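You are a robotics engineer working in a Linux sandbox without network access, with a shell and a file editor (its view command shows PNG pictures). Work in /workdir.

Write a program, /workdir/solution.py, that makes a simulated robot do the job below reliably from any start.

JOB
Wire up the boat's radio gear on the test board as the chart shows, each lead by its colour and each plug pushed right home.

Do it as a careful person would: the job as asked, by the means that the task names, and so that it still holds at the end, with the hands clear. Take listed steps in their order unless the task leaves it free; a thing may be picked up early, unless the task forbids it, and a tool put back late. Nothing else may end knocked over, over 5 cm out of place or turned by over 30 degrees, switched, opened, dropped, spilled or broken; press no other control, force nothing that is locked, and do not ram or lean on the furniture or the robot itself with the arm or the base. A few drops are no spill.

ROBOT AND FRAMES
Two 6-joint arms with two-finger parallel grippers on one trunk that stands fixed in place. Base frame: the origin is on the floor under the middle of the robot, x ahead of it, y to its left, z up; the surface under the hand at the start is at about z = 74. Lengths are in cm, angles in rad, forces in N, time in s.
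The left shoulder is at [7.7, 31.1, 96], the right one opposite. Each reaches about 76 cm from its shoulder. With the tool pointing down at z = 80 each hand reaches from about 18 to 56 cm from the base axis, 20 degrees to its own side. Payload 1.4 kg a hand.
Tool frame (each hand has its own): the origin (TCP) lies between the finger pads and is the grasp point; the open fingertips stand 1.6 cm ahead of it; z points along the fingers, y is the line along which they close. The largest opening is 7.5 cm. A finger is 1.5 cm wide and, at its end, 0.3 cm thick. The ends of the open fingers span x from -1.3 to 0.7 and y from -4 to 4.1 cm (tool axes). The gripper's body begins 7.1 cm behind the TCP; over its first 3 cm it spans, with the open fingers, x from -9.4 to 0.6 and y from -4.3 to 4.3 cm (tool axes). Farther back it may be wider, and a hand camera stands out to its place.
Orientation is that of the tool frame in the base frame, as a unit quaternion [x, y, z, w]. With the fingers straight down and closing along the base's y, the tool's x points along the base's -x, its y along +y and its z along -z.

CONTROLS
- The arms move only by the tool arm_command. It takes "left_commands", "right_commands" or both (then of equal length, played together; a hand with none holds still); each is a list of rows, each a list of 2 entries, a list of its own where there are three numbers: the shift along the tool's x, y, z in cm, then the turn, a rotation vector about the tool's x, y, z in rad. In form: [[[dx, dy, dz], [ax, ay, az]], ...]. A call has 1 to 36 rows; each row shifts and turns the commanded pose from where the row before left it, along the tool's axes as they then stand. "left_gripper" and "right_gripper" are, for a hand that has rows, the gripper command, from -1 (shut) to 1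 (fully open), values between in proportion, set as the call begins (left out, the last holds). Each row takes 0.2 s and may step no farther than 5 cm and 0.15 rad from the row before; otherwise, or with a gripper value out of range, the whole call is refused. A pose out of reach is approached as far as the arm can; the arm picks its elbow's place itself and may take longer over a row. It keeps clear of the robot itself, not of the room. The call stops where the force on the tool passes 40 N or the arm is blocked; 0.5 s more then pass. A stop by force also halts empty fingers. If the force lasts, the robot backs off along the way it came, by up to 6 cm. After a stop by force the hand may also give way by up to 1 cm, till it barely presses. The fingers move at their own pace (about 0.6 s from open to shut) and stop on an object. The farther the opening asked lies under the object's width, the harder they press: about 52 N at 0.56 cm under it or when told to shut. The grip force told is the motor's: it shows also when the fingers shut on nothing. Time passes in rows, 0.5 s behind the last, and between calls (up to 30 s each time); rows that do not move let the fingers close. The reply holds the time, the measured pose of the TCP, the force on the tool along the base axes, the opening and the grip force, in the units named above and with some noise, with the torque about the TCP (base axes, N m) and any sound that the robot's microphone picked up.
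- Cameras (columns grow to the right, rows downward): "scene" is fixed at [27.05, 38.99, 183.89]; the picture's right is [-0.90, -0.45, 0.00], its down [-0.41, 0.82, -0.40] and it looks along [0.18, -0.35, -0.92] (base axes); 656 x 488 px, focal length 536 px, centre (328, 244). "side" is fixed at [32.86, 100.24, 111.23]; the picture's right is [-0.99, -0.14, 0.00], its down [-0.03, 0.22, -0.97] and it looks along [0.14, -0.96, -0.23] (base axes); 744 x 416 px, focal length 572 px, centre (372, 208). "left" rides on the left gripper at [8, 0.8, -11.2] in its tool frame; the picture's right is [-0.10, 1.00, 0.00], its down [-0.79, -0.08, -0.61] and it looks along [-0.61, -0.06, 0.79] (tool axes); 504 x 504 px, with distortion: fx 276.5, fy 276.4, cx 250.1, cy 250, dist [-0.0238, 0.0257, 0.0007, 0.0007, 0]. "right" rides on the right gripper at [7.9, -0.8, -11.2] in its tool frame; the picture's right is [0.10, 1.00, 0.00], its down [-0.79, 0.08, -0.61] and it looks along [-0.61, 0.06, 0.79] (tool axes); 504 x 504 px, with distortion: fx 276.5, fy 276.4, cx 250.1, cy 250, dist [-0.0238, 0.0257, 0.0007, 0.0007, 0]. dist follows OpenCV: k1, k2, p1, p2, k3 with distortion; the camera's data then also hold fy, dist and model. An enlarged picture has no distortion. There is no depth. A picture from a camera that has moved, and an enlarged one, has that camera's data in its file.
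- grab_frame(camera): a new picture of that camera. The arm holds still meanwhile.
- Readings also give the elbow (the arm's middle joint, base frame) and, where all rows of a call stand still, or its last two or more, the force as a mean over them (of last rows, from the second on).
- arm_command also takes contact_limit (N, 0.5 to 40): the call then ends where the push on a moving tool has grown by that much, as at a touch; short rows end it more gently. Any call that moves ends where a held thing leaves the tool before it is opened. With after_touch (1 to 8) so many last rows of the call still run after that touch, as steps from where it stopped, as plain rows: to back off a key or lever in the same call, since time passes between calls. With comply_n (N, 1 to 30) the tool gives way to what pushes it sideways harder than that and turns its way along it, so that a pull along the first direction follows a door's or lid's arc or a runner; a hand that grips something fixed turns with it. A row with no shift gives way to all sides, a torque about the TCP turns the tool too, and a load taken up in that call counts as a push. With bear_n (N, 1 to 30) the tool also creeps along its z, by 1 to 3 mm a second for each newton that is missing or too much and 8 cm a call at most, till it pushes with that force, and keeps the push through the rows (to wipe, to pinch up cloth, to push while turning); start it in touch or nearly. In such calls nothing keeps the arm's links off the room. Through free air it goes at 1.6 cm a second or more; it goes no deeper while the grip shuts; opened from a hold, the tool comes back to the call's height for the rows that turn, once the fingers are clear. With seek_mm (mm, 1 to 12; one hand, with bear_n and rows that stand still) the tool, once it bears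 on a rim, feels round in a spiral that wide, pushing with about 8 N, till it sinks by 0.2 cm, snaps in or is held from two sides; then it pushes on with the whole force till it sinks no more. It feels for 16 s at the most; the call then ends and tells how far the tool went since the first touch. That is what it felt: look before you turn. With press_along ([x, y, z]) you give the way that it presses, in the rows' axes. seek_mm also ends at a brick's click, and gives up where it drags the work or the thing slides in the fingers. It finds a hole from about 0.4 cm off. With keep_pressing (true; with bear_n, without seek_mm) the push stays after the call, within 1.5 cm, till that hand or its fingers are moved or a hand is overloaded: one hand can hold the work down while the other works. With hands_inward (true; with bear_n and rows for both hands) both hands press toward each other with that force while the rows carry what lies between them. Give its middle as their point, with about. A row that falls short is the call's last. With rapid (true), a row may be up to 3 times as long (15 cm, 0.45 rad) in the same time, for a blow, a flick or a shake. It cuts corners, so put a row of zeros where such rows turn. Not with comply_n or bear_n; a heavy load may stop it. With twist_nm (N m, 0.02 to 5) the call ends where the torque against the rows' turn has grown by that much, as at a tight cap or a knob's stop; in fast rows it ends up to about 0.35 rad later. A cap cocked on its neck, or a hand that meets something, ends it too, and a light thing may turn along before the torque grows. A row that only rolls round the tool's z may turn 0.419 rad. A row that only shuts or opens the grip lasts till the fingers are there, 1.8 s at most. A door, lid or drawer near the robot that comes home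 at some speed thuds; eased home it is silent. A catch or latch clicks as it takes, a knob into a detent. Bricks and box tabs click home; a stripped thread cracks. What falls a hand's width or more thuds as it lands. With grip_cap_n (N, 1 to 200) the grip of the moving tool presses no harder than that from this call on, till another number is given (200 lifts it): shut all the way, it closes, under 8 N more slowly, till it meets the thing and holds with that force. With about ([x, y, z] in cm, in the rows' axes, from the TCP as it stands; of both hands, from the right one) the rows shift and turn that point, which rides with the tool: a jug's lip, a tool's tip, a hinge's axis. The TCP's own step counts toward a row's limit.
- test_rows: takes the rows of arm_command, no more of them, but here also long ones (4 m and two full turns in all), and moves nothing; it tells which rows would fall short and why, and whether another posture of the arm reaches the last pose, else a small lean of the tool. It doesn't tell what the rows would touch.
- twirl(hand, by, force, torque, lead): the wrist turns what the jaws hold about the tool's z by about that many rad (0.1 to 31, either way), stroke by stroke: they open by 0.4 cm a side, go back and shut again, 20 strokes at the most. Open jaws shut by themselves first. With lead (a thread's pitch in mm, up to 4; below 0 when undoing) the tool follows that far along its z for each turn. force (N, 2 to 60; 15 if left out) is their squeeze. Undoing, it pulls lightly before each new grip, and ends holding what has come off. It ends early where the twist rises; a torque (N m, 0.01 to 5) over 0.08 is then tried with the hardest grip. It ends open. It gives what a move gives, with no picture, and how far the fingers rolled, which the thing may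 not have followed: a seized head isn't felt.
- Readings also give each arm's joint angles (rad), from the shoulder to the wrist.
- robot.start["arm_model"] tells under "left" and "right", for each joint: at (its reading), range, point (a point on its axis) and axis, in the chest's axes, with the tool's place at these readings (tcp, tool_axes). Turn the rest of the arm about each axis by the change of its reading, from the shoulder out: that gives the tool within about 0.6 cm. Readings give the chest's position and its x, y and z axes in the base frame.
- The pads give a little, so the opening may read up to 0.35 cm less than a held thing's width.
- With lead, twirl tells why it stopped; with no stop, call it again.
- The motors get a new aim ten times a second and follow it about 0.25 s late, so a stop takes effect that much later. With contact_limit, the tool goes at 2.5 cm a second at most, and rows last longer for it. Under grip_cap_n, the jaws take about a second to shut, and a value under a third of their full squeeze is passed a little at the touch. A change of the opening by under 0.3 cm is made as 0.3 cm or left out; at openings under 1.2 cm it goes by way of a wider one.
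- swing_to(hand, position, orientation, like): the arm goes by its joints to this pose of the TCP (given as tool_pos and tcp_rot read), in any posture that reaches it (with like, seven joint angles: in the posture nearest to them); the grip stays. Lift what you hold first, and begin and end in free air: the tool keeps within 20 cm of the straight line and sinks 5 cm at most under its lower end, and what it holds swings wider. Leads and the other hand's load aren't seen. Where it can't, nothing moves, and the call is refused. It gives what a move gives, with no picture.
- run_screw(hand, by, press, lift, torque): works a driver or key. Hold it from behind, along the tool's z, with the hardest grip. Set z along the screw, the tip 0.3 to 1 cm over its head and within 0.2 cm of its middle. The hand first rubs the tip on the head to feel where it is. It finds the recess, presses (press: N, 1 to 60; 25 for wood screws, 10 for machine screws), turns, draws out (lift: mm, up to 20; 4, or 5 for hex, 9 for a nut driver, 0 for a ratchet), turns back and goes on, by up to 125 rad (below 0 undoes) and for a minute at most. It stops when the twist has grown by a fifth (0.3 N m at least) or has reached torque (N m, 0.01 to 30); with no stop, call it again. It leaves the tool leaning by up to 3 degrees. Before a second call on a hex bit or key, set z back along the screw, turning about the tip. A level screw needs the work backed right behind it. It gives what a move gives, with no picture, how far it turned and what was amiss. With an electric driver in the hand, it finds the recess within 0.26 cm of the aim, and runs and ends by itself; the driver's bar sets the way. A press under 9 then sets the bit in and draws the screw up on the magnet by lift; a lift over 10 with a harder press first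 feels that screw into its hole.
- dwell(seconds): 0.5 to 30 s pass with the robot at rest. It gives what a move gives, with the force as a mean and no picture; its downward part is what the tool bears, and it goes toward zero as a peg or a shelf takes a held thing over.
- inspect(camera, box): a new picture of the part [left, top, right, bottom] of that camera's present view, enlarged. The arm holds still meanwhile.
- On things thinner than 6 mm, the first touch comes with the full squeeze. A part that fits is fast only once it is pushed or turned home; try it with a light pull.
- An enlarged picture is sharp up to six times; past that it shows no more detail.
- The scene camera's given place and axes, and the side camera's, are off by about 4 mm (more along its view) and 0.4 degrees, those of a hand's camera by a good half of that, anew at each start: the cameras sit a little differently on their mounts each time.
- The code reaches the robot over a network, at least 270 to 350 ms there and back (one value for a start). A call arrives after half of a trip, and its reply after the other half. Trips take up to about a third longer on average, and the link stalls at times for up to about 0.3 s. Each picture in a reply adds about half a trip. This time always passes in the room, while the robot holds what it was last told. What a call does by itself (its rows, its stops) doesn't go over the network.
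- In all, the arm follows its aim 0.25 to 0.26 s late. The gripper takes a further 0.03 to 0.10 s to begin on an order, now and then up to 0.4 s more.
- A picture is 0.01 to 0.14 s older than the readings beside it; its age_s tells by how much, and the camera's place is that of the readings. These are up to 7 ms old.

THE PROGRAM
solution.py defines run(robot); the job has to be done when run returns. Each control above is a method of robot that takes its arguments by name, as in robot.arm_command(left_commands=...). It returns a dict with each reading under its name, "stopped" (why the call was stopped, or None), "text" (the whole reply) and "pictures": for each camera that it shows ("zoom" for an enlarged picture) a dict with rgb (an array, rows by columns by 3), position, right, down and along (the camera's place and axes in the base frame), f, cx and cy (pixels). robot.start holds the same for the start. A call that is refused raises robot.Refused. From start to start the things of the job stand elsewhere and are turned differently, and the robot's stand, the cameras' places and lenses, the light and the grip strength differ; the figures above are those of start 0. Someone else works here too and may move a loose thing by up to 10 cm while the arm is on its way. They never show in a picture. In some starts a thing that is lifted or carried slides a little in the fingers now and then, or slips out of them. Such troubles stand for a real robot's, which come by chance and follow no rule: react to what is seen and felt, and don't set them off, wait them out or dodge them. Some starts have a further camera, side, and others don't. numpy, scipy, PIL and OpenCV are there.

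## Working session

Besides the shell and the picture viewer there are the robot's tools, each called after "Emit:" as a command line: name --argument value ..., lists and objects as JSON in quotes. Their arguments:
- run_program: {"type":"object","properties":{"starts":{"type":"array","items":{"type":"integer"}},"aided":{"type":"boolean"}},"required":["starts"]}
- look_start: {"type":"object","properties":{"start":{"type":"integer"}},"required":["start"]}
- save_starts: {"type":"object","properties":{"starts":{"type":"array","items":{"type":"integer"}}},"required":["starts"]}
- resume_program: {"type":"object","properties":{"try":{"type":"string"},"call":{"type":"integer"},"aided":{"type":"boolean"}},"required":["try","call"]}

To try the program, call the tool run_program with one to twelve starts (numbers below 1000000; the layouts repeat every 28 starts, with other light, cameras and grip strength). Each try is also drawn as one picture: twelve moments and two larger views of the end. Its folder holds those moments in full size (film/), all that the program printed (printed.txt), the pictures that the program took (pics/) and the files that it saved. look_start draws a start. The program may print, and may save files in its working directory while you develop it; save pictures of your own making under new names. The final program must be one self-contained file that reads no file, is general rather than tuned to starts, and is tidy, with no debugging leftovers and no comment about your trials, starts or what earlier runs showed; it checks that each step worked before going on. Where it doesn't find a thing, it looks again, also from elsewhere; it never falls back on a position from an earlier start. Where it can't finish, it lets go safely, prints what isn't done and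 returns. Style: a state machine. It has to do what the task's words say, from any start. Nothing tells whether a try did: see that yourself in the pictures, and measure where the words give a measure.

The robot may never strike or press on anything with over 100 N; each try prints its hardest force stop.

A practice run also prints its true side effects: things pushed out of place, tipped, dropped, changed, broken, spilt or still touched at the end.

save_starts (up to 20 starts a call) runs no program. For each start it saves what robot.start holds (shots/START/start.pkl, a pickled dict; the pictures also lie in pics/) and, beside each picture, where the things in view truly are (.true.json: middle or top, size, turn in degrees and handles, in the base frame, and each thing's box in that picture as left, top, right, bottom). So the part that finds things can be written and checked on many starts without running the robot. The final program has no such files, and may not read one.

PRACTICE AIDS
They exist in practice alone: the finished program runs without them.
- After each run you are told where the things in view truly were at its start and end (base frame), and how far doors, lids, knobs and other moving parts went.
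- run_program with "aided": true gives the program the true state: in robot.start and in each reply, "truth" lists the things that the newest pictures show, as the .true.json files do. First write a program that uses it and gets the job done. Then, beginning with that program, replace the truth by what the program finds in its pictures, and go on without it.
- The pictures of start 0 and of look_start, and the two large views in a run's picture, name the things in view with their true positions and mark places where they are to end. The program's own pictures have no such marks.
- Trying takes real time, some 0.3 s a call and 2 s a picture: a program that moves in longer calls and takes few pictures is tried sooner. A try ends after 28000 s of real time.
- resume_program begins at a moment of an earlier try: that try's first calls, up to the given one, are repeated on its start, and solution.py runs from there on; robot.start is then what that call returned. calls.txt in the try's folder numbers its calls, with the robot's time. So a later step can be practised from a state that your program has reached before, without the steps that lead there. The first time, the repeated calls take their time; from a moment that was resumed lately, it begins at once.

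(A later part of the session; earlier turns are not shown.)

```bash
cd /workdir && cat src/a_geometry.py src/d_plan.py
```

```text
"""Wires the radio gear on the test board: finds the board and the leads with the hand
cameras, takes each plug, and pushes it home while the other hand holds the board down."""
from dataclasses import dataclass, replace
from itertools import product

import cv2
import numpy as np
from scipy import ndimage
from scipy.optimize import least_squares
from scipy.spatial.transform import Rotation

# ---------------------------------------------------------------------------- the things
# Board frame: origin on the table under the middle of the socket face, x into the board,
# y to the left, z up. Lengths are in cm, angles in rad, forces in N.
TABLE_HEIGHT = 74.0
BOARD_BOXES = np.array([              # least and greatest corner
    [0, -26.5, 0.3, 10.0, 26.5, 2.1],     # wooden base
    [0, 20.85, 2.1, 7.5, 25.7, 7.05],     # servo
    [0, 9.7, 2.1, 6.6, 19.4, 6.6],        # receiver
    [0, -6.6, 2.1, 7.5, 8.1, 7.0],        # controller
    [0, -18.05, 2.1, 7.0, -8.1, 6.8],     # battery
    [0, -25.75, 2.1, 7.5, -19.8, 6.5]])   # motor
BOARD_FITTINGS = np.array([
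    [5.0, 21.0, 7.0, 7.5, 25.5, 8.3],     # servo horn
    [4.7, 10.5, 6.6, 6.3, 13.5, 12.5],    # aerial
    [4.0, -3.0, 7.0, 7.5, 4.5, 8.2],      # cooling fins
    [3.2, -24.2, 6.5, 10.0, -21.4, 9.4]])  # motor can
SOCKET_HEIGHT = 3.7
RING_RADIUS = 0.611
CHART = {                             # each lead's two sockets, by their y
    'blue': (12.0, 5.8),                  # receiver THROTTLE, controller SIGNAL
    'yellow': (0.8, -22.65),              # controller MOTOR, motor INPUT
    'green': (23.2, 17.0),                # servo INPUT, receiver RUDDER
    'red': (-4.2, -13.05)}                # controller BATTERY, battery OUTPUT
PIN_LENGTH = {'yellow': 1.0, 'blue': 1.4, 'green': 1.4, 'red': 1.0}
CORD_LENGTH = {'yellow': 37.0, 'blue': 32.0, 'green': 32.0, 'red': 32.0}
BODY_LENGTH, BODY_RADIUS, RELIEF_LENGTH, CORD_RADIUS = 2.7, 0.6, 0.9, 0.19

# Colours as (log brightness, log red/green, log blue/green), relative to the table's.
LEAD_SHADES = {'yellow': (0.25, -1.1), 'blue': (-0.5, 0.8), 'green': (-0.7, -0.45),
               'red': (1.25, -0.03)}
BOARD_SHADES = np.array([             # each box's sides, each box's top, then the table
    [-0.92, 0.23, -0.37], [-1.3, 0.02, -0.02], [-1.0, 0, 0], [-1.1, 0.6, -0.05],
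    [-1.14, -0.16, 0.33], [-1.27, -0.13, -0.15],
    [-0.6, 0.19, -0.29], [-0.6, 0, 0.03], [-0.27, -0.04, 0.07], [-0.66, 0.85, -0.09],
    [-0.54, -0.49, 0.59], [-0.8, -0.28, -0.25], [-0.25, 0, 0]])
SHADE_WEIGHTS = np.array([0.35, 1, 1])

# ---------------------------------------------------------------------------- the robot
SIDES = {'left': 1, 'right': -1}
JOINT_MIN = np.array([-2.583, -1.536, 0.035, -1.536, 0.035, -2.059])
JOINT_MAX = np.array([3.019, 2.059, 3.054, 1.536, 3.107, 2.059])
JOINT_STIFFNESS = np.array([8000, 8000, 8000, 1000, 1000, 1000.0])      # N cm / rad
UPPER_ARM, FOREARM, FOREARM_BEND = 26.4, 25.224, np.arctan2(6, 24.5)
FULL_OPENING = 7.5
FINGER_HEEL = np.array([0.7, 0, 1.6])     # lowest corner of the fingers when they lean forward
FINGER_SECTIONS = [(1.6, -0.8, 0.3), (-1, -2.7, 0.95), (-3, -4.2, 1.8),      # z, front x,
                   (-5.3, -6.8, 2.6), (-7, -9.4, 2.6)]                       # thickness
STAND_CORNER = np.array([14.0, 85.5])      # x and z of the front top edge of the robot's stand
SKEW_PIVOT = np.array([0, 0, -5.0])       # the readings' angular error turns about here

EX, EY, UP = np.eye(3)
rad = np.radians


# ---------------------------------------------------------------------------- geometry
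def unit(v):
    return v / np.maximum(np.linalg.norm(v, axis=-1, keepdims=True), 1e-9)


def wrap(angle):
    return (angle + np.pi) % (2 * np.pi) - np.pi


def direction(yaw, rise=0.0):
    return np.array([np.cos(yaw) * np.cos(rise), np.sin(yaw) * np.cos(rise), np.sin(rise)])


def frame(origin=(0, 0, 0), axes=np.eye(3)):
    pose = np.eye(4)
    pose[:3, :3], pose[:3, 3] = axes, origin
    return pose


def turned(rotation_vector):
    return frame(axes=cv2.Rodrigues(np.asarray(rotation_vector, float))[0])


def inverse(pose):
    return frame(-pose[:3, 3] @ pose[:3, :3], pose[:3, :3].T)


def apply(pose, points):
    return np.asarray(points, float) @ pose[:3, :3].T + pose[:3, 3]


def rotation_of(pose):
    return Rotation.from_matrix(pose[:3, :3]).as_rotvec()


def on_table(x, y, yaw):
    return frame([x, y, TABLE_HEIGHT]) @ turned(UP * yaw)


def hand_pose(point, yaw, pitch, roll=0.0, tool_point=(0, 0, 0)):
    """The fingers point down, lean forward by pitch and sideways by roll, head along yaw,
    and have tool_point at point."""
    return (frame(point) @ turned(UP * yaw) @ turned(EX * roll) @ turned(EY * (np.pi - pitch))
            @ frame(-np.asarray(tool_point, float)))


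def between(start, end, share):
    """The pose part of the way along the straight line from start to end."""
    pose = start @ turned(share * rotation_of(inverse(start) @ end))
    pose[:3, 3] = (1 - share) * start[:3, 3] + share * end[:3, 3]
    return pose


def robust(errors):
    """Residuals for least squares in which outliers count little."""
    return np.sign(errors) * np.sqrt(np.log1p(errors ** 2))


def best_fit(residuals, start, scale=1.0):
    """Least squares from a start, for unknowns that may be off by about `scale`."""
    start = np.asarray(start, float)
    step = least_squares(lambda step: residuals(start + step * scale), np.zeros(len(start))).x
    return start + step * scale


# ---------------------------------------------------------------------------- kinematics
def tool_pose(side, joints):
    sign = SIDES[side]
    out = direction(-sign * joints[0])
    across = np.cross(UP, out)

    def link(angle):
        return np.sin(angle) * out + np.cos(angle) * UP

    last = link(joints[1:4].sum())
    wrist = (np.array([6, 30 * sign, 96]) + 2 * out + UPPER_ARM * link(joints[1])
             + FOREARM * link(joints[1] + joints[2] - FOREARM_BEND) + 7.4 * last)
    z = np.sin(joints[4]) * last - sign * np.cos(joints[4]) * across
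    level = np.cross(across, last)
    x = np.cos(joints[5]) * level - sign * np.sin(joints[5]) * np.cross(z, level)
    return frame(wrist + 4.4 * x + 16.63 * z, np.stack([x, np.cross(z, x), z], 1))


def joints_for(side, pose):
    """Joint angles for a tool pose; beyond the arm's length they fall outside their range."""
    sign = SIDES[side]
    x, z = pose[:3, 0], pose[:3, 2]
    wrist = pose[:3, 3] - 4.4 * x - 16.63 * z - [6, 30 * sign, 96]
    bearing = np.arctan2(wrist[1], wrist[0])
    out = direction(bearing)
    across = np.array([-out[1], out[0], 0])
    last = unit(z - (z @ across) * across)
    ahead, high = (wrist - 7.4 * last) @ out - 2, (wrist - 7.4 * last)[2]
    cosine = (ahead ** 2 + high ** 2 - UPPER_ARM ** 2 - FOREARM ** 2) / (2 * UPPER_ARM * FOREARM)
    bend = np.arccos(np.clip(cosine, -1, 1))
    shoulder = np.arctan2(ahead, high) - np.arctan2(FOREARM * np.sin(bend),
                                                    UPPER_ARM + FOREARM * np.cos(bend))
    elbow = bend + FOREARM_BEND
    tilt = np.arctan2(last @ out, last[2]) % (2 * np.pi) - shoulder - elbow
    level = last[2] * out - (last @ out) * UP
    roll = np.arctan2(np.linalg.det([level, x, z]), level @ x)
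    return np.array([-sign * bearing, shoulder, elbow, tilt,
                     np.arccos(np.clip(-sign * (z @ across), -1, 1)), -sign * roll])


def joint_margin(joints):
    """How far the joints are from their limits and the elbow from being straight."""
    return min((joints - JOINT_MIN).min(), (JOINT_MAX - joints).min(),
               (joints[2] - FOREARM_BEND - 0.2) / 2)


def deflection(side, joints, tool_point, force):
    """How far the soft joints have to be aimed beyond their place to exert a force."""
    place = apply(tool_pose(side, joints), tool_point)
    torques = [(apply(tool_pose(side, joints + 1e-5 * axis), tool_point) - place) @ force / 1e-5
               for axis in np.eye(6)]
    return np.array(torques) / JOINT_STIFFNESS


# ---------------------------------------------------------------------------- planning
HOVER = 4.5           # the hand looks at a plug from this far above its grip
CARRY_HEIGHT = 9.5
DRAW_HEIGHT = 28.0    # a plug lifted this high draws the other end of its lead
DRAW_REACH = 8.5      # to this far from where its cord hangs down,
DROOP = 6.5           # which is this far behind it
GATE_GAP = 5.0        # the hand looks at the board with the pin this far from it
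RUN_UP_GAP = 2.6      # the pin is lined up in runs from this far before the socket
READY_GAP = 0.7       # to this far


def lifted(pose, height):
    return frame(UP * height) @ pose


def shortfall(value, wanted):
    return np.maximum(0.0, 1 - value / wanted) ** 2


def hand_spheres(opening):
    """Centres and radii that cover the fingers, the gripper, its camera and the wrist."""
    spheres = [[x, sign * (opening / 2 + thick), z, 0] for z, front, thick in FINGER_SECTIONS
               for x in (front, (front + 0.7) / 2, 0.7) for sign in (1, -1)]
    spheres += [[x, y, -8.2, 1.1] for x in (-8.4, -4.4, -0.4) for y in (-3.4, 0, 3.4)]
    spheres += [[8, y, -11.2, 1.8] for y in (-0.8, 0.8)]
    spheres += [[-4.4, 0, z, 4.5] for z in (-13, -18, -23)]
    return np.array(spheres)


def room_for_hand(survey, pose, opening):
    spheres = hand_spheres(opening)
    return survey.clearance(apply(pose, spheres[:, :3]), spheres[:, 3])


@dataclass
class Grip:
    """A way to take something that lies on the table, the fingers' heels beside it."""
    arm: Arm
    pitch: float
    roll: float = 0.0
    twist: float = 0.0        # of the hand against the plug; the shutting fingers take it out
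    backward: bool = False    # the hand heads toward the cord, not toward the pin
    opening: float = 3.2
    cost: float = 0.0

    def heading(self, yaw):
        return wrap(yaw + np.pi * self.backward)

    def pose(self, centre, yaw):
        """The hand's pose for a plug with this centre and yaw."""
        depth = (BODY_RADIUS - 0.8 * abs(np.sin(self.roll))) / np.cos(self.roll)
        behind = 1 - 1.2 * self.pitch if self.backward else 0.7
        return (frame(centre) @ turned(UP * self.heading(yaw)) @ turned(EX * self.roll)
                @ hand_pose([-behind, 0, -depth], 0, self.pitch, tool_point=FINGER_HEEL))

    def onto(self, plug):
        return self.pose(plug.centre, plug.yaw + self.twist)


@dataclass
class Task:
    """To take a plug or a piece of its cord, and put it into a socket or down on a spot."""
    piece: Plug
    grip: Grip
    cost: float
    socket: float = None
    spot: Plug = None
    summit: np.ndarray = None     # where it is lifted to on the way, to draw the lead in

    def resembles(self, other):
        return (self.grip.arm is other.grip.arm and self.grip.backward == other.grip.backward
                and (self.socket is None) == (other.socket is None)
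                and np.linalg.norm(self.piece.centre - other.piece.centre) < 2.5)


def in_the_way(survey, plug, opening):
    """How much other leads, or the table's edge, are where the fingers come down; infinite
    if they would come down round a seated plug or its cord, or pinch two cords."""
    pose = frame(plug.centre) @ turned(UP * plug.yaw)
    gap = look_up(survey.overhead, apply(pose, np.outer([-2, -1, 0, 1], EX))).min() - opening / 2
    across = apply(pose, [[x, y, 0] for x in np.arange(-1.2, 0.7, 0.2)
                          for y in np.arange(-opening / 2 - 0.4, opening / 2 + 0.5, 0.2)])
    others = look_up(survey.clutter[plug.colour], across)
    if gap < 1.1 or (plug.remainder and others.min() < 0.6):
        return np.inf
    return (12 * np.mean(others < 0) + 2 * np.mean(look_up(survey.room, across) < 0)
            + 8 * shortfall(gap, 2.6))


def grips_for(survey, plug, arm, backward, pitches, rolls):
    """The ways in which this arm can take this plug, the best first."""
    grips = []
    crowding = {opening: in_the_way(survey, plug, opening) for opening in (3.2, 2.4)}
    for pitch, roll, twist in product(pitches, rolls, (0, 12, -12, 24, -24)):
        for opening in (3.2, 2.4)[:1 + (abs(twist) < 20)]:
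            grip = Grip(arm, rad(pitch), rad(roll), rad(twist), backward, opening)
            pose = grip.onto(plug)
            margin = arm.margin(pose, lifted(pose, CARRY_HEIGHT))
            if margin < 0.07:
                break
            room = room_for_hand(survey, pose, opening)
            if room > 0 and np.isfinite(crowding[opening]):
                grip.cost = (abs(pitch - pitches[0]) / 25 + (roll / 12) ** 2 + (twist / 20) ** 2
                             + (3.2 - opening) + 3 * shortfall(margin, 0.3)
                             + 4 * shortfall(room, 1.5) + crowding[opening])
                grips.append(grip)
    return sorted(grips, key=lambda grip: grip.cost)


def socket_point(socket):
    return np.array([0, socket, SOCKET_HEIGHT])


def holding_pose(survey, arm, socket):
    """Where the shut fingers of this arm best press the board down while the other hand
    pushes at this socket: on a module's flat top, as upright as the arm's length allows."""
    shoulder = apply(inverse(arm.rig.board), [6, 30 * SIDES[arm.side], 96])
    options = []
    for box in BOARD_BOXES[1:]:
        for y, pitch in product(np.linspace(box[1] + 2.2, box[4] - 2.2, 4), range(20, 66, 5)):
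            apart = (y - socket) * SIDES[arm.side]
            spot = np.array([1.8, y, box[5]])
            pose = hand_pose(spot, np.arctan2(*(spot - shoulder)[1::-1]), rad(pitch),
                             tool_point=FINGER_HEEL)
            if apart > 14 and arm.margin(pose, lifted(pose, 9)) > 0.12:
                room = room_for_hand(survey, lifted(pose, 1.5), 0)
                options.append((abs(apart - 19) / 8 + pitch / 20 + 5 * shortfall(room, 1.2), pose))
    return min(options, key=lambda option: option[0])[1] if options else None


def plugging_cost(survey, arm, pitch, socket):
    """How awkward it is for this arm to push a plug into this socket; infinite if it cannot."""
    seat = Grip(arm, pitch).pose(socket_point(socket) - EX * BODY_LENGTH / 2, 0)
    pushing = arm.solve(seat) + arm.push(seat, FINGER_HEEL, 24 * EX)
    margin = min(arm.margin(seat, frame([-GATE_GAP - 2, 0, 6]) @ seat), joint_margin(pushing) + 0.1)
    if margin < 0.1 or holding_pose(survey, arm.rig.other(arm), socket) is None:
        return np.inf
    return 3 * shortfall(margin, 0.3) + 2 * (arm.solve(seat)[4] - np.pi / 2) ** 2


def route(grip, start, spot, summit=None):
    """The hand's poses on the way from where it took a piece to above a spot."""
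    first, last = grip.heading(start.yaw + grip.twist), grip.heading(spot.yaw)
    origin = start.centre + UP * CARRY_HEIGHT - min(start.remainder, 4) * direction(start.yaw)
    goal = spot.centre + UP * 6
    poses = [grip.pose(origin, first + np.pi * grip.backward)]
    lean, delay = 0.0, 1
    if summit is not None:
        origin, delay = summit, 3
        first, lean = (last, 0.0) if start.remainder else (0.0, rad(28) - grip.pitch)
    for share in np.linspace(0, 1, 7):
        centre = origin + (goal - origin) * [share ** delay, share, share]
        poses.append(grip.pose(centre, first + share * (last - first) + np.pi * grip.backward)
                     @ turned(-EY * lean * (1 - share)))
    return poses


class Lead:
    """What can be done next with one lead."""

    def __init__(self, survey, rig, colour):
        self.survey, self.rig, self.colour = survey, rig, colour
        self.free = [socket for socket in CHART[colour] if socket not in survey.seated]
        self.seated = [seated_plug(colour, socket) for socket in CHART[colour]
                       if socket in survey.seated]
        self.plugs = [plug for plug in survey.plugs if plug.colour == colour]
        self.clutter = survey.clutter[colour]
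        self.socket_costs = {(arm, pitch, socket): plugging_cost(survey, arm, rad(pitch), socket)
                             for arm, pitch, socket in product(rig.arms, (35, 42), self.free)}

    def mate(self, plug):
        """The plug at the other end of the cord, if it shows."""
        return next((other for other in self.seated + self.plugs
                     if np.linalg.norm(other.centre - plug.centre) > 2.7), None)

    def drawing(self, plug):
        """If the other end of a plug's lead lies far back or hangs off the table: where to let
        the cord hang from, and where that brings the other end. Else None."""
        if self.seated or plug.remainder or plug.centre[0] > -2.5:
            return None
        mate = self.mate(plug)
        cord = [mate.tail] if mate else self.survey.trace_cord(plug, CORD_LENGTH[self.colour])
        if not mate and self.survey.inland(cord[-1]) < 1.5:
            landing = np.array([-9, np.clip(cord[-1, 1], -29, 29), 0])
            return landing + UP * (CORD_LENGTH[self.colour] + 1), landing
        if (mate.centre if mate else cord[-1])[0] < -2.5:
            return None
        lanes = min(cord, key=lambda point: abs(point[0]))[1] + np.arange(-6, 6.1, 0.5)
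        grid = np.stack(np.meshgrid(np.arange(-14, 5), lanes), -1)
        room = look_up(np.minimum(self.survey.room, self.survey.overhead - 2), grid).min(1)
        y = lanes[np.argmin(5 * shortfall(room, 5) + np.linspace(-0.6, 0.6, len(lanes)) ** 2)]
        xs = np.arange(-24, -20.9, 0.5)
        over_table = look_up(self.survey.room, np.c_[xs, np.full(len(xs), y)]) > 0.5
        below = np.array([xs[over_table | (xs == xs[-1])][0] + DROOP, y, 0])
        return below + UP * DRAW_HEIGHT, below + EX * DRAW_REACH

    def hoisting(self, piece):
        """Where to lift a piece of a seated plug's cord to, to haul in an end that does not show."""
        if piece.remainder and self.seated and not self.plugs:
            held = CORD_LENGTH[self.colour] + 2.25 - piece.remainder
            return self.seated[0].tail + min(0.85 * held, piece.remainder) * direction(np.pi, rad(70))

    def straying(self, places, socket):
        """How much a plug at these places would be pushed about by its cord, perhaps over the
        table's edge, when its mate goes into this socket."""
        slack = CORD_LENGTH[self.colour] - np.linalg.norm(places - socket_point(socket), axis=-1)
        return np.clip(slack / 8, 0, 1.5) * (0.8 + 5 * shortfall(self.survey.inland(places), 11))

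    def plugging_tasks(self, plug):
        """The ways to take a plug as it lies and put it into a free socket."""
        mate = self.mate(plug)
        if self.drawing(plug):
            return
        for arm in self.rig.arms:
            grips = grips_for(self.survey, plug, arm, False, (35, 42), (0, 7, -7, 14, -14))
            for pitch, socket in product((35, 42), self.free):
                grip = next((grip for grip in grips if grip.pitch == rad(pitch)), None)
                if grip and np.isfinite(self.socket_costs[arm, pitch, socket]):
                    cost = grip.cost + self.socket_costs[arm, pitch, socket]
                    if mate and not self.seated:
                        cost += (self.straying(mate.centre, socket)
                                 + 3 * shortfall(look_up(self.survey.overhead, mate.centre), 12))
                    yield Task(plug, grip, cost, socket)

    def open_places(self):
        """Places where a plug would lie in the open, and how crowded each is."""
        places = map_points(BODY_RADIUS)[::7, ::7].reshape(-1, 3)
        room = look_up(self.survey.room, places)
        crowding = (8 * shortfall(room, 6) + 8 * shortfall(look_up(self.clutter, places), 3.5)
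                    + 12 * shortfall(look_up(self.survey.overhead, places), 6))
        kept = (places[:, 0] < -5) & (room > 3) & (crowding < 6)
        return places[kept], crowding[kept]

    def retaking_cost(self, spot):
        """How awkward it would be to plug from this spot."""
        costs = [np.inf]
        for arm in self.rig.arms:
            pose = Grip(arm, rad(35)).onto(spot)
            margin = arm.margin(pose)
            if margin > 0.07:
                costs.append(3 * shortfall(margin, 0.45)
                             + 4 * shortfall(room_for_hand(self.survey, pose, 3.2), 2.5)
                             + min(self.socket_costs[arm, 35, socket] for socket in self.free))
        return min(costs)

    def covering(self, starts, ends):
        """How much straight cords between these points would lie over other leads' plugs."""
        chords, costs = ends - starts, 0.0
        for plug in self.survey.plugs:
            if plug.colour != self.colour:
                shares = (chords * (plug.centre - starts)).sum(1) / (1e-9 + (chords ** 2).sum(1))
                nearest = starts + shares.clip(0, 1)[:, None] * chords
                gaps = np.linalg.norm(nearest - plug.centre, axis=1)
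                costs = costs + 4 * shortfall(gaps, 4.5)
        return costs

    def drawn_to(self, mate, places):
        """Where a loose plug comes to lie when the other one is drawn to these places."""
        chords = places - mate.centre
        spans = np.linalg.norm(chords, axis=-1, keepdims=True)
        return mate.centre + unit(chords) * np.maximum(0, spans - CORD_LENGTH[self.colour] - 3)

    def spot_costs(self, piece, grip, mate, parting):
        """For plugs that lie at open places (columns) and point in all directions (rows):
        the spots for the piece, and how far each is from what is wanted: in the open, with
        the cord neither taut nor in a heap, or, for parting, with the mate drawn along."""
        places, crowding = self.open_places()
        yaws = rad(np.arange(-180, 180, 12))[:, None]
        turns = grip.heading(yaws) - grip.heading(piece.yaw + grip.twist)
        axes = np.stack([np.cos(yaws), np.sin(yaws), 0 * yaws], -1)
        spots = places - 0.8 * piece.remainder * axes
        costs = (crowding + 0.1 * turns ** 2 + 99 * (look_up(self.survey.room, spots) < 2)
                 + 2 * shortfall(look_up(self.clutter, places + 2 * axes).clip(0), 1.5)
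                 + 2 * shortfall(look_up(self.survey.room, places - 7 * axes).clip(0), 2))
        if not mate:
            return spots, yaws, costs + np.linalg.norm(places - piece.centre, axis=1) / 5
        chords = (spots - 2.25 * axes - mate.tail)[..., :2]
        bearings = np.arctan2(chords[..., 1], chords[..., 0])
        if parting:
            drawn = self.drawn_to(mate, places)
            return spots, yaws, (costs + (wrap(yaws - bearings) / 0.5) ** 2
                                 + self.covering(drawn, places) / 2
                                 + abs(drawn[:, 1] - max(self.free) + 3) / 1.2)
        leaving = wrap(bearings - mate.yaw - np.pi)
        before = wrap(np.arctan2(*(piece.tail - mate.tail)[1::-1]) - mate.yaw - np.pi)
        curl = before + wrap(piece.yaw + grip.twist - before - mate.yaw - np.pi)
        bends = abs(np.array([leaving, curl + turns - leaving]))
        slack = (CORD_LENGTH[self.colour] - piece.remainder - np.linalg.norm(chords, axis=-1)
                 - 4.5 * (bends - np.sin(bends.clip(0, np.pi))).sum(0))
        costs += ((slack - 4) / (9 if self.seated else 5)) ** 2 + 99 * (slack < 2)
        costs += self.covering(mate.tail, places)
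        if not self.seated:
            costs += np.min([self.straying(places, socket) for socket in self.free], 0)
        costs += 8 * shortfall(np.linalg.norm((places - mate.centre)[:, :2], axis=1), 9)
        return spots, yaws, costs

    def laying_task(self, piece, grip, mate, summit=None, parting=False):
        """The best way to lay a piece, taken with this grip, so that its plug is easy to take."""
        spots, yaws, costs = self.spot_costs(piece, grip, mate, parting)
        best = None
        for index in np.argsort(costs, None)[:2500]:
            turn, place = np.unravel_index(index, costs.shape)
            spot, cost = Plug(self.colour, spots[turn, place], yaws[turn, 0]), costs[turn, place]
            if cost > (best.cost - grip.cost if best else 25):
                break
            pose = grip.pose(spot.centre, spot.yaw)
            if grip.arm.margin(pose) > 0.08:
                plug = replace(spot, centre=spot.centre + 0.8 * piece.remainder * direction(spot.yaw))
                urgency = 0 if parting else 6 if self.seated or summit is None else 2.5
                cost += (grip.cost + min(self.retaking_cost(plug), urgency)
                         + 4 * shortfall(room_for_hand(self.survey, pose, 3.2), 2))
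                if (cost < (best.cost if best else np.inf)
                        and grip.arm.margin(*route(grip, piece, spot, summit)) > 0.03):
                    best = Task(piece, grip, cost, spot=spot, summit=summit)
        return best

    def laying_tasks(self, piece, mate, parting=False):
        """The ways to take a piece from either end and lay it out anew."""
        drawing, summit = not parting and self.drawing(piece), self.hoisting(piece)
        for arm, backward in product(self.rig.arms, (False, True)):
            if drawing:
                summit = drawing[0] + DROOP * direction(np.pi * backward)
                mate = Plug(self.colour, drawing[1], 0)
            grips = (grips_for(self.survey, piece, arm, backward, (15,), (0,)) if piece.remainder else
                     grips_for(self.survey, piece, arm, backward, (20, 10, 35), (0, 7, -7, 14, -14, 21, -21)))
            task = grips and self.laying_task(piece, grips[0], mate, summit, parting)
            if task:
                task.cost += piece.remainder / 2
                yield task

    def cord_pieces(self):
        """Pieces of cord by which a loose plug can be moved, each with the lead's other plug."""
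        length = CORD_LENGTH[self.colour]
        for plug in self.plugs:
            cord = self.survey.trace_cord(plug, 15)
            for index in range(2, len(cord) - 2, 2):
                yield self.piece_of(cord[::-1], len(cord) - 1 - index, index + 2.25), self.mate(plug)
        for plug in self.seated + (self.plugs if len(self.plugs) < len(self.free) else []):
            cord = self.survey.trace_cord(plug, length)
            for index in range(len(cord) - 1, 11, -2):
                yield self.piece_of(cord, index, length - index + 2.25), plug

    def piece_of(self, cord, index, remainder):
        along = cord[min(index + 2, len(cord) - 1)] - cord[index - 2]
        return Plug(self.colour, np.r_[cord[index, :2], BODY_RADIUS], np.arctan2(along[1], along[0]),
                    remainder=remainder)

    def parting_task(self):
        """How to draw the lead to the right until all of it lies before its own sockets;
        None if it does."""
        if self.seated or not self.plugs:
            return None
        piece = min(self.plugs, key=lambda plug: plug.centre[1])
        mate = self.mate(piece) or Plug(
            self.colour, piece.tail - CORD_LENGTH[self.colour] * direction(piece.yaw), piece.yaw + np.pi)
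        if mate.centre[1] < max(self.free) + 2.5:
            return None
        tasks = [task for task in self.laying_tasks(piece, mate, parting=True)
                 if self.drawn_to(mate, task.spot.centre)[1] < mate.centre[1] - 3]
        return min(tasks, key=lambda task: task.cost, default=None)

    def next_task(self, fair_cost, failures):
        """Plugging if it costs no more than is fair; else laying a plug out anew; else moving
        it by its cord. What has failed before costs more."""
        stages = [
            (task for plug in self.plugs for task in self.plugging_tasks(plug)),
            (task for plug in self.plugs for task in self.laying_tasks(plug, self.mate(plug))),
            (task for piece, mate in self.cord_pieces() for task in self.laying_tasks(piece, mate))]
        best = None
        for stage, least in zip(stages, (0, fair_cost, fair_cost + 2)):
            if best and best.cost <= least:
                break
            for task in stage:
                repeats = sum(task.resembles(failure) for failure in failures)
                task.cost = least + task.cost / (3 if least else 1) + 2 * repeats ** 2
                if repeats < 3 and (best is None or task.cost < best.cost):
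                    best = task
        return best
```

```bash
cd /workdir && cat src/e_job.py
```

```text
# ---------------------------------------------------------------------------- the job
LOOKOUTS = [(-21, 24, 27), (-21, 15, 29), (-17, 31, 29), (-24, 9, 30)]      # of the left hand
MOST_ROUNDS = 45
FAIR_COST = 4.0       # a plug that is more awkward to take than this is laid out anew first
PUSH_FORCES = (15, 18, 21, 24, 27)
HOLD_FORCE = 22
MOST_STRAIN = 17.0    # how far the steadying hand may be aimed beyond the board's top
AIM_OFFSETS = [(0, 0.25), (0, 0.5), (0.25, 0.35), (-0.25, 0.35), (0, 0)]   # y and z


class Job:
    """The state machine. Each state is a method that returns the next state."""

    def __init__(self, robot):
        self.rig = Rig(robot)
        self.seated = {}          # socket: colour of the plug that is home in it
        self.survey = None
        self.task = None
        self.carrying = False
        self.hold = None          # the held plug's frame in the hand's
        self.holding = None       # the pose of the hand that steadies the board
        self.socket = None        # where the socket was last sighted
        self.lag = 0.0
        self.misses = 0           # of the held plug
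        self.stumbles = 0         # since the last look over the table
        self.blind_looks = 0      # that showed nothing to do, in a row
        self.rounds = 0
        self.partings = 0
        self.origin = None        # where what the hand holds was taken from
        self.failures = []        # tasks that met a setback
        self.efforts = dict.fromkeys(CHART, 0)    # tasks since a lead's last plug went home

    def run(self, state=None):
        state = state or self.look_over
        while state:
            dev_state(self, state)  # dev
            try:
                state = state()
            except Setback as setback:
                print(f'{state.__name__}: {setback}')
                self.stumbles += 1
                if state == self.take:
                    self.failures.append(self.task)
                state = (None if state == self.finish else
                         self.recover if self.stumbles < 6 else self.finish)
        self.report()

    def report(self):
        missing = [f'{colour} ({sum(socket not in self.seated for socket in sockets)} not home)'
                   for colour, sockets in CHART.items() if not set(sockets) <= set(self.seated)]
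        print('Not done: ' + ', '.join(missing) if missing else 'All eight plugs are home.')

    @property
    def arm(self):
        return self.task.grip.arm

    @property
    def helper(self):
        return self.rig.other(self.arm)

    # ------------------------------------------------------------------------ looking
    def park(self, arm):
        sign, board = SIDES[arm.side], self.rig.board
        aside = sign * max(34, 35 + sign * board[1, 3])
        arm.swing(inverse(board) @ hand_pose([28, aside, 101], 0, rad(15)))

    def view_of_board(self, arm):
        view = arm.look()
        expected = view.tool
        share = fit_board(view, expected, 1) if self.survey else 0
        if share < 0.65:
            view.tool = expected
            search_board(view, 16, 0.35)
            share = fit_board(view, view.tool, 3)
        dev('view', arm.side, share)  # dev
        if share < 0.55:
            raise Setback('the board does not show')
        return view

    def look_over(self):
        """Looks at the board and the table with both hands."""
        rig = self.rig
        x, y, z = LOOKOUTS[(self.blind_looks + max(0, self.stumbles - 1)) % len(LOOKOUTS)]
        for arm in sorted(rig.arms, key=lambda arm: SIDES[arm.side] * arm.pose[1, 3]):
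            arm.swing(hand_pose([x, y * SIDES[arm.side], z], 0, rad(15)))
            arm.opening = 0
        rig.play({arm: [arm.aim] * 4 for arm in rig.arms})
        views = [self.view_of_board(arm) for arm in rig.arms]

        def misfit(place):
            skews = [inverse(arm.reading) @ on_table(*place) @ view.tool
                     for arm, view in zip(rig.arms, views)]
            return np.concatenate([np.r_[(apply(skew, SKEW_PIVOT) - SKEW_PIVOT) / 0.5,
                                         rotation_of(skew) / 0.05] for skew in skews])

        rig.board = on_table(*best_fit(misfit, [*rig.board[:2, 3], 0]))
        for arm, view in zip(rig.arms, views):
            arm.believe(view.tool)
        self.survey = Survey(views, self.seated)
        self.seated, self.stumbles, self.task = dict(self.survey.seated), 0, None
        dev_survey(self)  # dev
        return self.choose

    def choose(self):
        """Picks the next task, lead by lead; a lead that gives trouble waits for the others.
        The long yellow lead is drawn aside first, so that it and the blue one do not get
        under each other's loops."""
        self.rounds += 1
        if len(self.seated) == 2 * len(CHART) or self.rounds > MOST_ROUNDS:
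            return self.finish
        if self.partings < 3:
            self.task = Lead(self.survey, self.rig, 'yellow').parting_task()
            if self.task:
                dev_task(self.task)  # dev
                self.partings += 1
                return self.take
        for colour in sorted(CHART, key=lambda colour: self.efforts[colour] // 4):
            if not set(CHART[colour]) <= set(self.seated):
                self.task = Lead(self.survey, self.rig, colour).next_task(
                    FAIR_COST + 1.5 * self.efforts[colour], self.failures)
                if self.task:
                    dev_task(self.task)  # dev
                    self.efforts[colour] += 1
                    self.blind_looks = 0
                    return self.take
        self.blind_looks += 1
        return self.look_over if self.blind_looks < 2 * len(LOOKOUTS) else self.finish

    # ------------------------------------------------------------------------ taking
    def find_below(self):
        """Where the piece lies that the hand hovers over; its height may be misjudged too."""
        piece = self.task.piece
        view = self.arm.look([piece.centre + UP * 0.8], 6)
        if piece.remainder:
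            found = find_cord(view, piece)
            if found:
                return found
            raise Setback(f'the {piece.colour} cord is not where it was')
        offsets, fits = np.arange(-3, 3.1, 0.2), []
        for height in (0, 1.2, -1.2, 2.4):
            places = piece.centre + np.array([[x, y, height] for x in offsets for y in offsets])
            for found in find_plugs(view, piece.colour, places)[:2]:
                state, share = fit_plug(view, piece.colour, np.r_[found.centre, found.yaw, 0],
                                        np.array([1, 1, 0.5, 0.3, 0.05]))
                if abs(wrap(state[3] - piece.yaw)) < 0.7:
                    fits.append((share, state))
            if fits and max(share for share, _ in fits) > 0.7:
                break
        share, state = max(fits, key=lambda fit: fit[0], default=(0, None))
        dev('hover', share, share and state[:3] - piece.centre, share and np.degrees([wrap(state[3] - piece.yaw), state[4]]))  # dev
        if share < 0.35:
            raise Setback(f'the {piece.colour} plug is not where it was')
        return Plug(piece.colour, state[:3], state[3])

    def take(self):
        arm, grip = self.arm, self.task.grip
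        self.park(self.helper)
        goal = grip.onto(self.task.piece)
        arm.swing(lifted(goal, 16))
        arm.opening = grip.opening
        arm.move(lifted(goal, HOVER + 2))
        self.lag = arm.lag_at(lifted(goal, HOVER + 2))
        arm.move(lifted(goal, HOVER), step=1, lag=self.lag)
        self.task.piece = self.find_below()
        goal = grip.onto(self.task.piece)
        if arm.margin(goal) < 0:
            raise Setback('the hand cannot turn to the plug')
        for run in range(4):
            arm.move(lifted(goal, HOVER), lifted(goal, 1.8), step=1, lag=self.lag)
            self.lag = self.lag + arm.lag_at(lifted(goal, 1.8))
            error = np.linalg.norm((arm.pose - lifted(goal, 1.8))[:3, 3])
            dev('above', arm.pose[:3, 3] - lifted(goal, 1.8)[:3, 3])  # dev
            if error < 0.3 + 0.05 * run:
                break
        if error > 1:
            raise Setback('the hand does not get to the plug')
        for depth in (0.7, 1.3, 1.9)[bool(self.task.piece.remainder):]:
            arm.move(*[lifted(goal, height - depth) for height in (0, 0, 0.4)], step=0.5, lag=self.lag)
            dev('down', arm.pose[:3, 3] - goal[:3, 3], self.rig.reply[arm.side + '_contact_force'])  # dev
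            if (arm.pose - goal)[2, 3] > 0.35 - depth:
                break
        try:
            arm.set_opening(0)
        except Stop:
            arm.set_opening(0)
        dev('shut', arm.pose[:3, 3] - goal[:3, 3], arm.width)  # dev
        least, most = (0.05, 0.45) if self.task.piece.remainder else (0.85, 1.3)
        if arm.width < most:
            self.carrying = True
            self.origin = replace(self.task.piece, yaw=self.task.piece.yaw + grip.twist)
            arm.move(lifted(goal, 4), step=1.5, lag=self.lag)
        if not least < arm.width < most:
            raise Setback(f'the fingers have not got it alone (opening {arm.width} cm)')
        if self.task.spot:
            return self.lay_down
        self.hold = inverse(grip.pose(np.zeros(3), 0))
        if not self.check_hold():
            raise Setback('the plug does not show between the fingers')
        return self.carry

    @property
    def held_ends(self):
        """Where the two ends of the held plug are."""
        return apply(self.arm.pose @ self.hold, [-1.6 * EX, 2.2 * EX])

    def check_hold(self, view=None):
        """Measures how the plug sits in the fingers, and whether it can be plugged so.
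        False if the picture does not tell."""
        arm, grip = self.arm, self.task.grip
        if not 0.85 < arm.width < 1.3:
            raise Setback(f'the fingers do not hold the plug alone (opening {arm.width} cm)')
        view = view or arm.look(self.held_ends, 1.2)
        pose, view.tool = view.tool, grip.pose(np.zeros(3), 0)
        last = view.tool @ self.hold
        start = np.r_[last[:3, 3], np.arctan2(last[1, 0], last[0, 0]), np.arcsin(last[2, 0])]
        state, share = fit_plug(view, self.task.piece.colour, np.zeros(5),
                                np.array([0.6, 0.15, 0.2, 0.08, 0.15]), start, held=True)
        dev('hold', state[:3], np.degrees(state[3:]), share, arm.width)  # dev
        hold, view.tool = inverse(view.tool) @ plug_frame(state), pose
        if share < 0.35:
            return False
        if not (2.5 * max(0, state[4]) - 0.95 < state[0] < 1.0 and -0.15 < state[4] < 0.33):
            raise Setback('the plug sits badly in the fingers')
        self.hold = hold
        return True

    def lay_down(self):
        """Carries what the hand holds to its spot, and lets go of it on the table."""
        arm, task = self.arm, self.task
        poses = route(task.grip, task.piece, task.spot, task.summit)
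        if task.summit is not None:  # dev
            arm.move(*poses[:2], step=2.5, rest=5)  # dev
            dev_peek(self)  # dev
            poses = poses[1:]  # dev
        arm.tow(*poses)
        goal, lag = task.grip.pose(task.spot.centre, task.spot.yaw), arm.lag_at(poses[-1])
        arm.move(lifted(goal, 1.5), lifted(goal, -0.8), step=(1.5, 0.5), lag=lag)
        dev('laid', arm.pose[:3, 3] - goal[:3, 3], arm.width, self.rig.reply[arm.side + '_contact_force'])  # dev
        if np.linalg.norm((arm.pose - goal)[:3, 3]) > 4:
            raise Setback('the hand does not get to the spot')
        arm.set_opening(2.8)
        self.carrying = False
        arm.move(lifted(goal, 3), lifted(goal, 15), step=(1, 3), lag=lag, rest=0)
        return self.look_over

    # ------------------------------------------------------------------------ plugging
    @property
    def pin(self):
        """The tip of the held plug's pin, in the hand's frame."""
        return apply(self.hold, EX * (BODY_LENGTH / 2 + PIN_LENGTH[self.task.piece.colour]))

    def facing(self, point):
        """The hand's pose that has the pin's tip at a point and square to the board."""
        upright = hand_pose(np.zeros(3), 0, self.task.grip.pitch)
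        axis = upright[:3, :3] @ self.hold[:3, 0]
        return frame(point) @ turned(np.cross(axis, EX)) @ upright @ frame(-self.pin)

    def carry(self):
        arm = self.arm
        gate = self.facing([-GATE_GAP, self.task.socket, CARRY_HEIGHT])
        high = lifted(arm.pose, CARRY_HEIGHT - apply(arm.pose, self.pin)[2])
        arm.move(high, frame(EX * min(0, -8 - high[0, 3])) @ high, gate, rest=3)
        return self.sight_board

    def sight_board(self):
        view = self.arm.look()
        share = refit_board(view, 0.5)
        dev('gate', share, view.tool[:3, 3] - self.arm.pose[:3, 3], np.degrees(rotation_of(view.tool @ inverse(self.arm.pose))))  # dev
        if share < 0.35:
            raise Setback('the board is not where it was')
        self.arm.believe(view.tool)
        self.check_hold()
        return self.steady_board

    def steady_board(self):
        """Sets the other hand's shut fingers on the board."""
        helper = self.helper
        self.holding = holding_pose(self.survey, helper, self.task.socket)
        helper.swing(lifted(self.holding, 11))
        helper.move(lifted(self.holding, 4), step=2)
        helper.move(lifted(self.holding, -0.7), step=1, lag=helper.lag_at(lifted(self.holding, 4)))
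        dev('holder', apply(helper.pose, FINGER_HEEL) - apply(self.holding, FINGER_HEEL), apply(self.holding, FINGER_HEEL))  # dev
        self.socket, self.lag, self.misses = socket_point(self.task.socket), 0.0, 0
        return self.approach

    def pin_offset(self):
        return apply(self.arm.pose, self.pin) - self.socket

    def sight_socket(self, span):
        """Measures the plug in the fingers and the socket's ring in one picture."""
        view = self.arm.look([*self.held_ends, self.socket - UP * span, self.socket + UP * span], 1.2 + span / 2)
        self.check_hold(view)
        centre, share = fit_ring(view, search_ring(view, self.socket, span) if span else self.socket)
        dev('ring', centre - socket_point(self.task.socket), share)  # dev
        if share > 0.27:
            self.socket = centre
        return share

    def approach(self):
        """Brings the pin before its socket, so that the ring shows between the fingers."""
        aside = [-RUN_UP_GAP, 0.3 * self.arm.camera_mount[1, 3], -0.1]
        for span, least in ((0.9, 0.5), (0.9, 0.45), (1.4, 0.4), (0.9, 0.3)):
            goal = self.facing(self.socket + aside)
            self.arm.move(frame(-EX * 1.5) @ goal, goal, step=(1.5, 0.5), lag=self.lag)
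            self.lag = self.lag + self.arm.lag_at(goal)
            dev('first', self.pin_offset())  # dev
            if self.sight_socket(span) > least:
                return self.line_up
        raise Setback('the socket does not show')

    @property
    def target(self):
        return self.socket + np.r_[0, AIM_OFFSETS[self.misses]]

    def line_up(self):
        """Runs the pin up to the socket, again and again, until it comes to rest before it."""
        arm, sighted = self.arm, False
        for run in range(10):
            goal = self.facing(self.target - EX * READY_GAP)
            arm.move(frame(EX * (READY_GAP - RUN_UP_GAP)) @ goal, goal, step=(0.7, 0.3), lag=self.lag)
            self.lag = self.lag + arm.lag_at(goal) * (0.9 if run < 2 else 0.6)
            if not sighted and np.linalg.norm((apply(arm.pose, self.pin) - self.target)[1:]) < 0.3:
                self.sight_socket(0)
                sighted = True
            error = apply(arm.pose, self.pin) - self.target
            dev('run', error)  # dev
            if sighted and np.linalg.norm(error[1:]) < 0.12 + 0.015 * run:
                return self.push_home
        raise Setback('the pin does not come to rest before its socket')

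    def bearing(self):
        """What to add to the steadying hand's aim so that it bears on the board."""
        helper, heading = self.helper, unit(self.holding[:3, 2] * [1, 1, 0])
        press = helper.push(self.holding, FINGER_HEEL, HOLD_FORCE * (-UP - 0.2 * heading - 0.1 * EX))
        strain = tool_pose(helper.side, helper.aim + press) - tool_pose(helper.side, helper.aim)
        return press * min(1, MOST_STRAIN / np.linalg.norm(strain[:3, 3]))

    def push_home(self):
        """Pushes, harder each time, while the other hand bears on the board, till it snaps.
        The hand rocks about the pin meanwhile, so that the pin does not jam."""
        arm, helper, colour = self.arm, self.helper, self.task.piece.colour
        tip = self.target + EX * 0.6
        goal = self.facing(tip)
        arm.move(goal, step=0.25, lag=arm.aim - arm.solve(self.facing(self.target - EX * READY_GAP)), rest=0)
        inside, steadying, press, rows = arm.aim, helper.aim, self.bearing(), np.arange(33)
        rocking = np.array([arm.solve(frame(tip) @ turned(rad([0, -3 - 3.5 * np.sin(phase), 2 * np.cos(phase)]))
                                      @ frame(-tip) @ goal) for phase in (rows - 8) * np.pi / 4]) - arm.solve(goal)
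        for force in PUSH_FORCES:
            self.rig.heard = ''
            pushes = (rocking + arm.push(goal, self.pin, (EX - 0.1 * UP) * force)) \
                * np.interp(rows, (0, 4, 11, 25, 32), (0, 0.2, 1, 1, 0))[:, None]
            presses = np.outer(np.interp(rows, (0, 7, 26, 32), (0, 1, 1, 0)), press)
            try:
                self.rig.play({arm: list(inside + pushes), helper: list(steadying + presses)})
            except Stop:
                self.rig.play({arm: [inside], helper: [steadying]})
            dev('push', force, self.pin_offset(), self.rig.heard, apply(helper.pose, FINGER_HEEL) - apply(self.holding, FINGER_HEEL))  # dev
            if 'snap' in self.rig.heard or 'click' in self.rig.heard:
                self.seated[self.task.socket], self.efforts[colour] = colour, 0
                return self.let_go
            depth = self.pin_offset()[0]
            if depth > PIN_LENGTH[colour] + 0.8:
                raise Setback('the board gives way')
            if depth < -0.5:
                sight = self.socket - apply(arm.pose, arm.camera_mount[:3, 3])
                self.socket = self.socket + sight * (depth + 0.2) / sight[0]
            if depth < 0.35:
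                break
        self.misses += 1
        if self.misses == len(AIM_OFFSETS):
            raise Setback(f'the {colour} plug does not go home')
        return self.approach

    def let_go(self):
        arm, pose = self.arm, self.arm.pose
        arm.move(pose, lag=self.lag, rest=0)
        arm.set_opening(2.6)
        self.carrying = False
        arm.move(frame([-0.6, 0, 3]) @ pose, frame([-4, 0, 15]) @ pose, step=(1, 3), lag=self.lag,
                 rest=0)
        self.helper.move(lifted(self.holding, 11), rest=0)
        self.holding = None
        return self.look_over

    # ------------------------------------------------------------------------ setbacks
    def back_off(self, arm, height):
        """Draws a hand back from the board's face, and lifts it."""
        pose = arm.pose
        if -7 < pose[0, 3] < 0.5 and abs(pose[1, 3]) < 27 and pose[2, 3] < SOCKET_HEIGHT + 3:
            pose = frame(EX * (-7 - pose[0, 3])) @ pose
        arm.move(pose, lifted(pose, max(0, height - pose[2, 3])), step=(1, 2.5))

    def recover(self):
        """Brings the hands clear; what a hand still holds is laid down in the open."""
        task = self.task
        self.carrying = self.carrying and self.arm.width > 0.05 and self.stumbles < 4
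        if self.carrying:
            self.back_off(self.arm, 6)
        elif task:
            self.arm.set_opening(2.8)
            self.back_off(self.arm, 16)
        if self.holding is not None:
            self.holding = None
            self.back_off(self.helper, 18)
        if not self.carrying:
            return self.look_over
        grip = replace(task.grip, twist=0.0)
        held = self.arm.pose @ inverse(grip.pose(np.zeros(3), 0))
        piece = Plug(task.piece.colour, np.r_[held[:2, 3], BODY_RADIUS],
                     np.arctan2(held[1, 0], held[0, 0]))
        lead = Lead(self.survey, self.rig, piece.colour)
        plan = not task.spot and lead.laying_task(piece, grip, lead.mate(task.piece))
        spot = plan.spot if plan else piece if task.spot is self.origin else self.origin
        self.task = Task(piece, grip, 0, spot=spot)
        dev_task(self.task)  # dev
        return self.lay_down

    def finish(self):
        for arm in self.rig.arms:
            if arm.width > 0.1:
                arm.set_opening(2.8)
            self.back_off(arm, 16)
            self.park(arm)


def run(robot):
    Job(robot).run()
```

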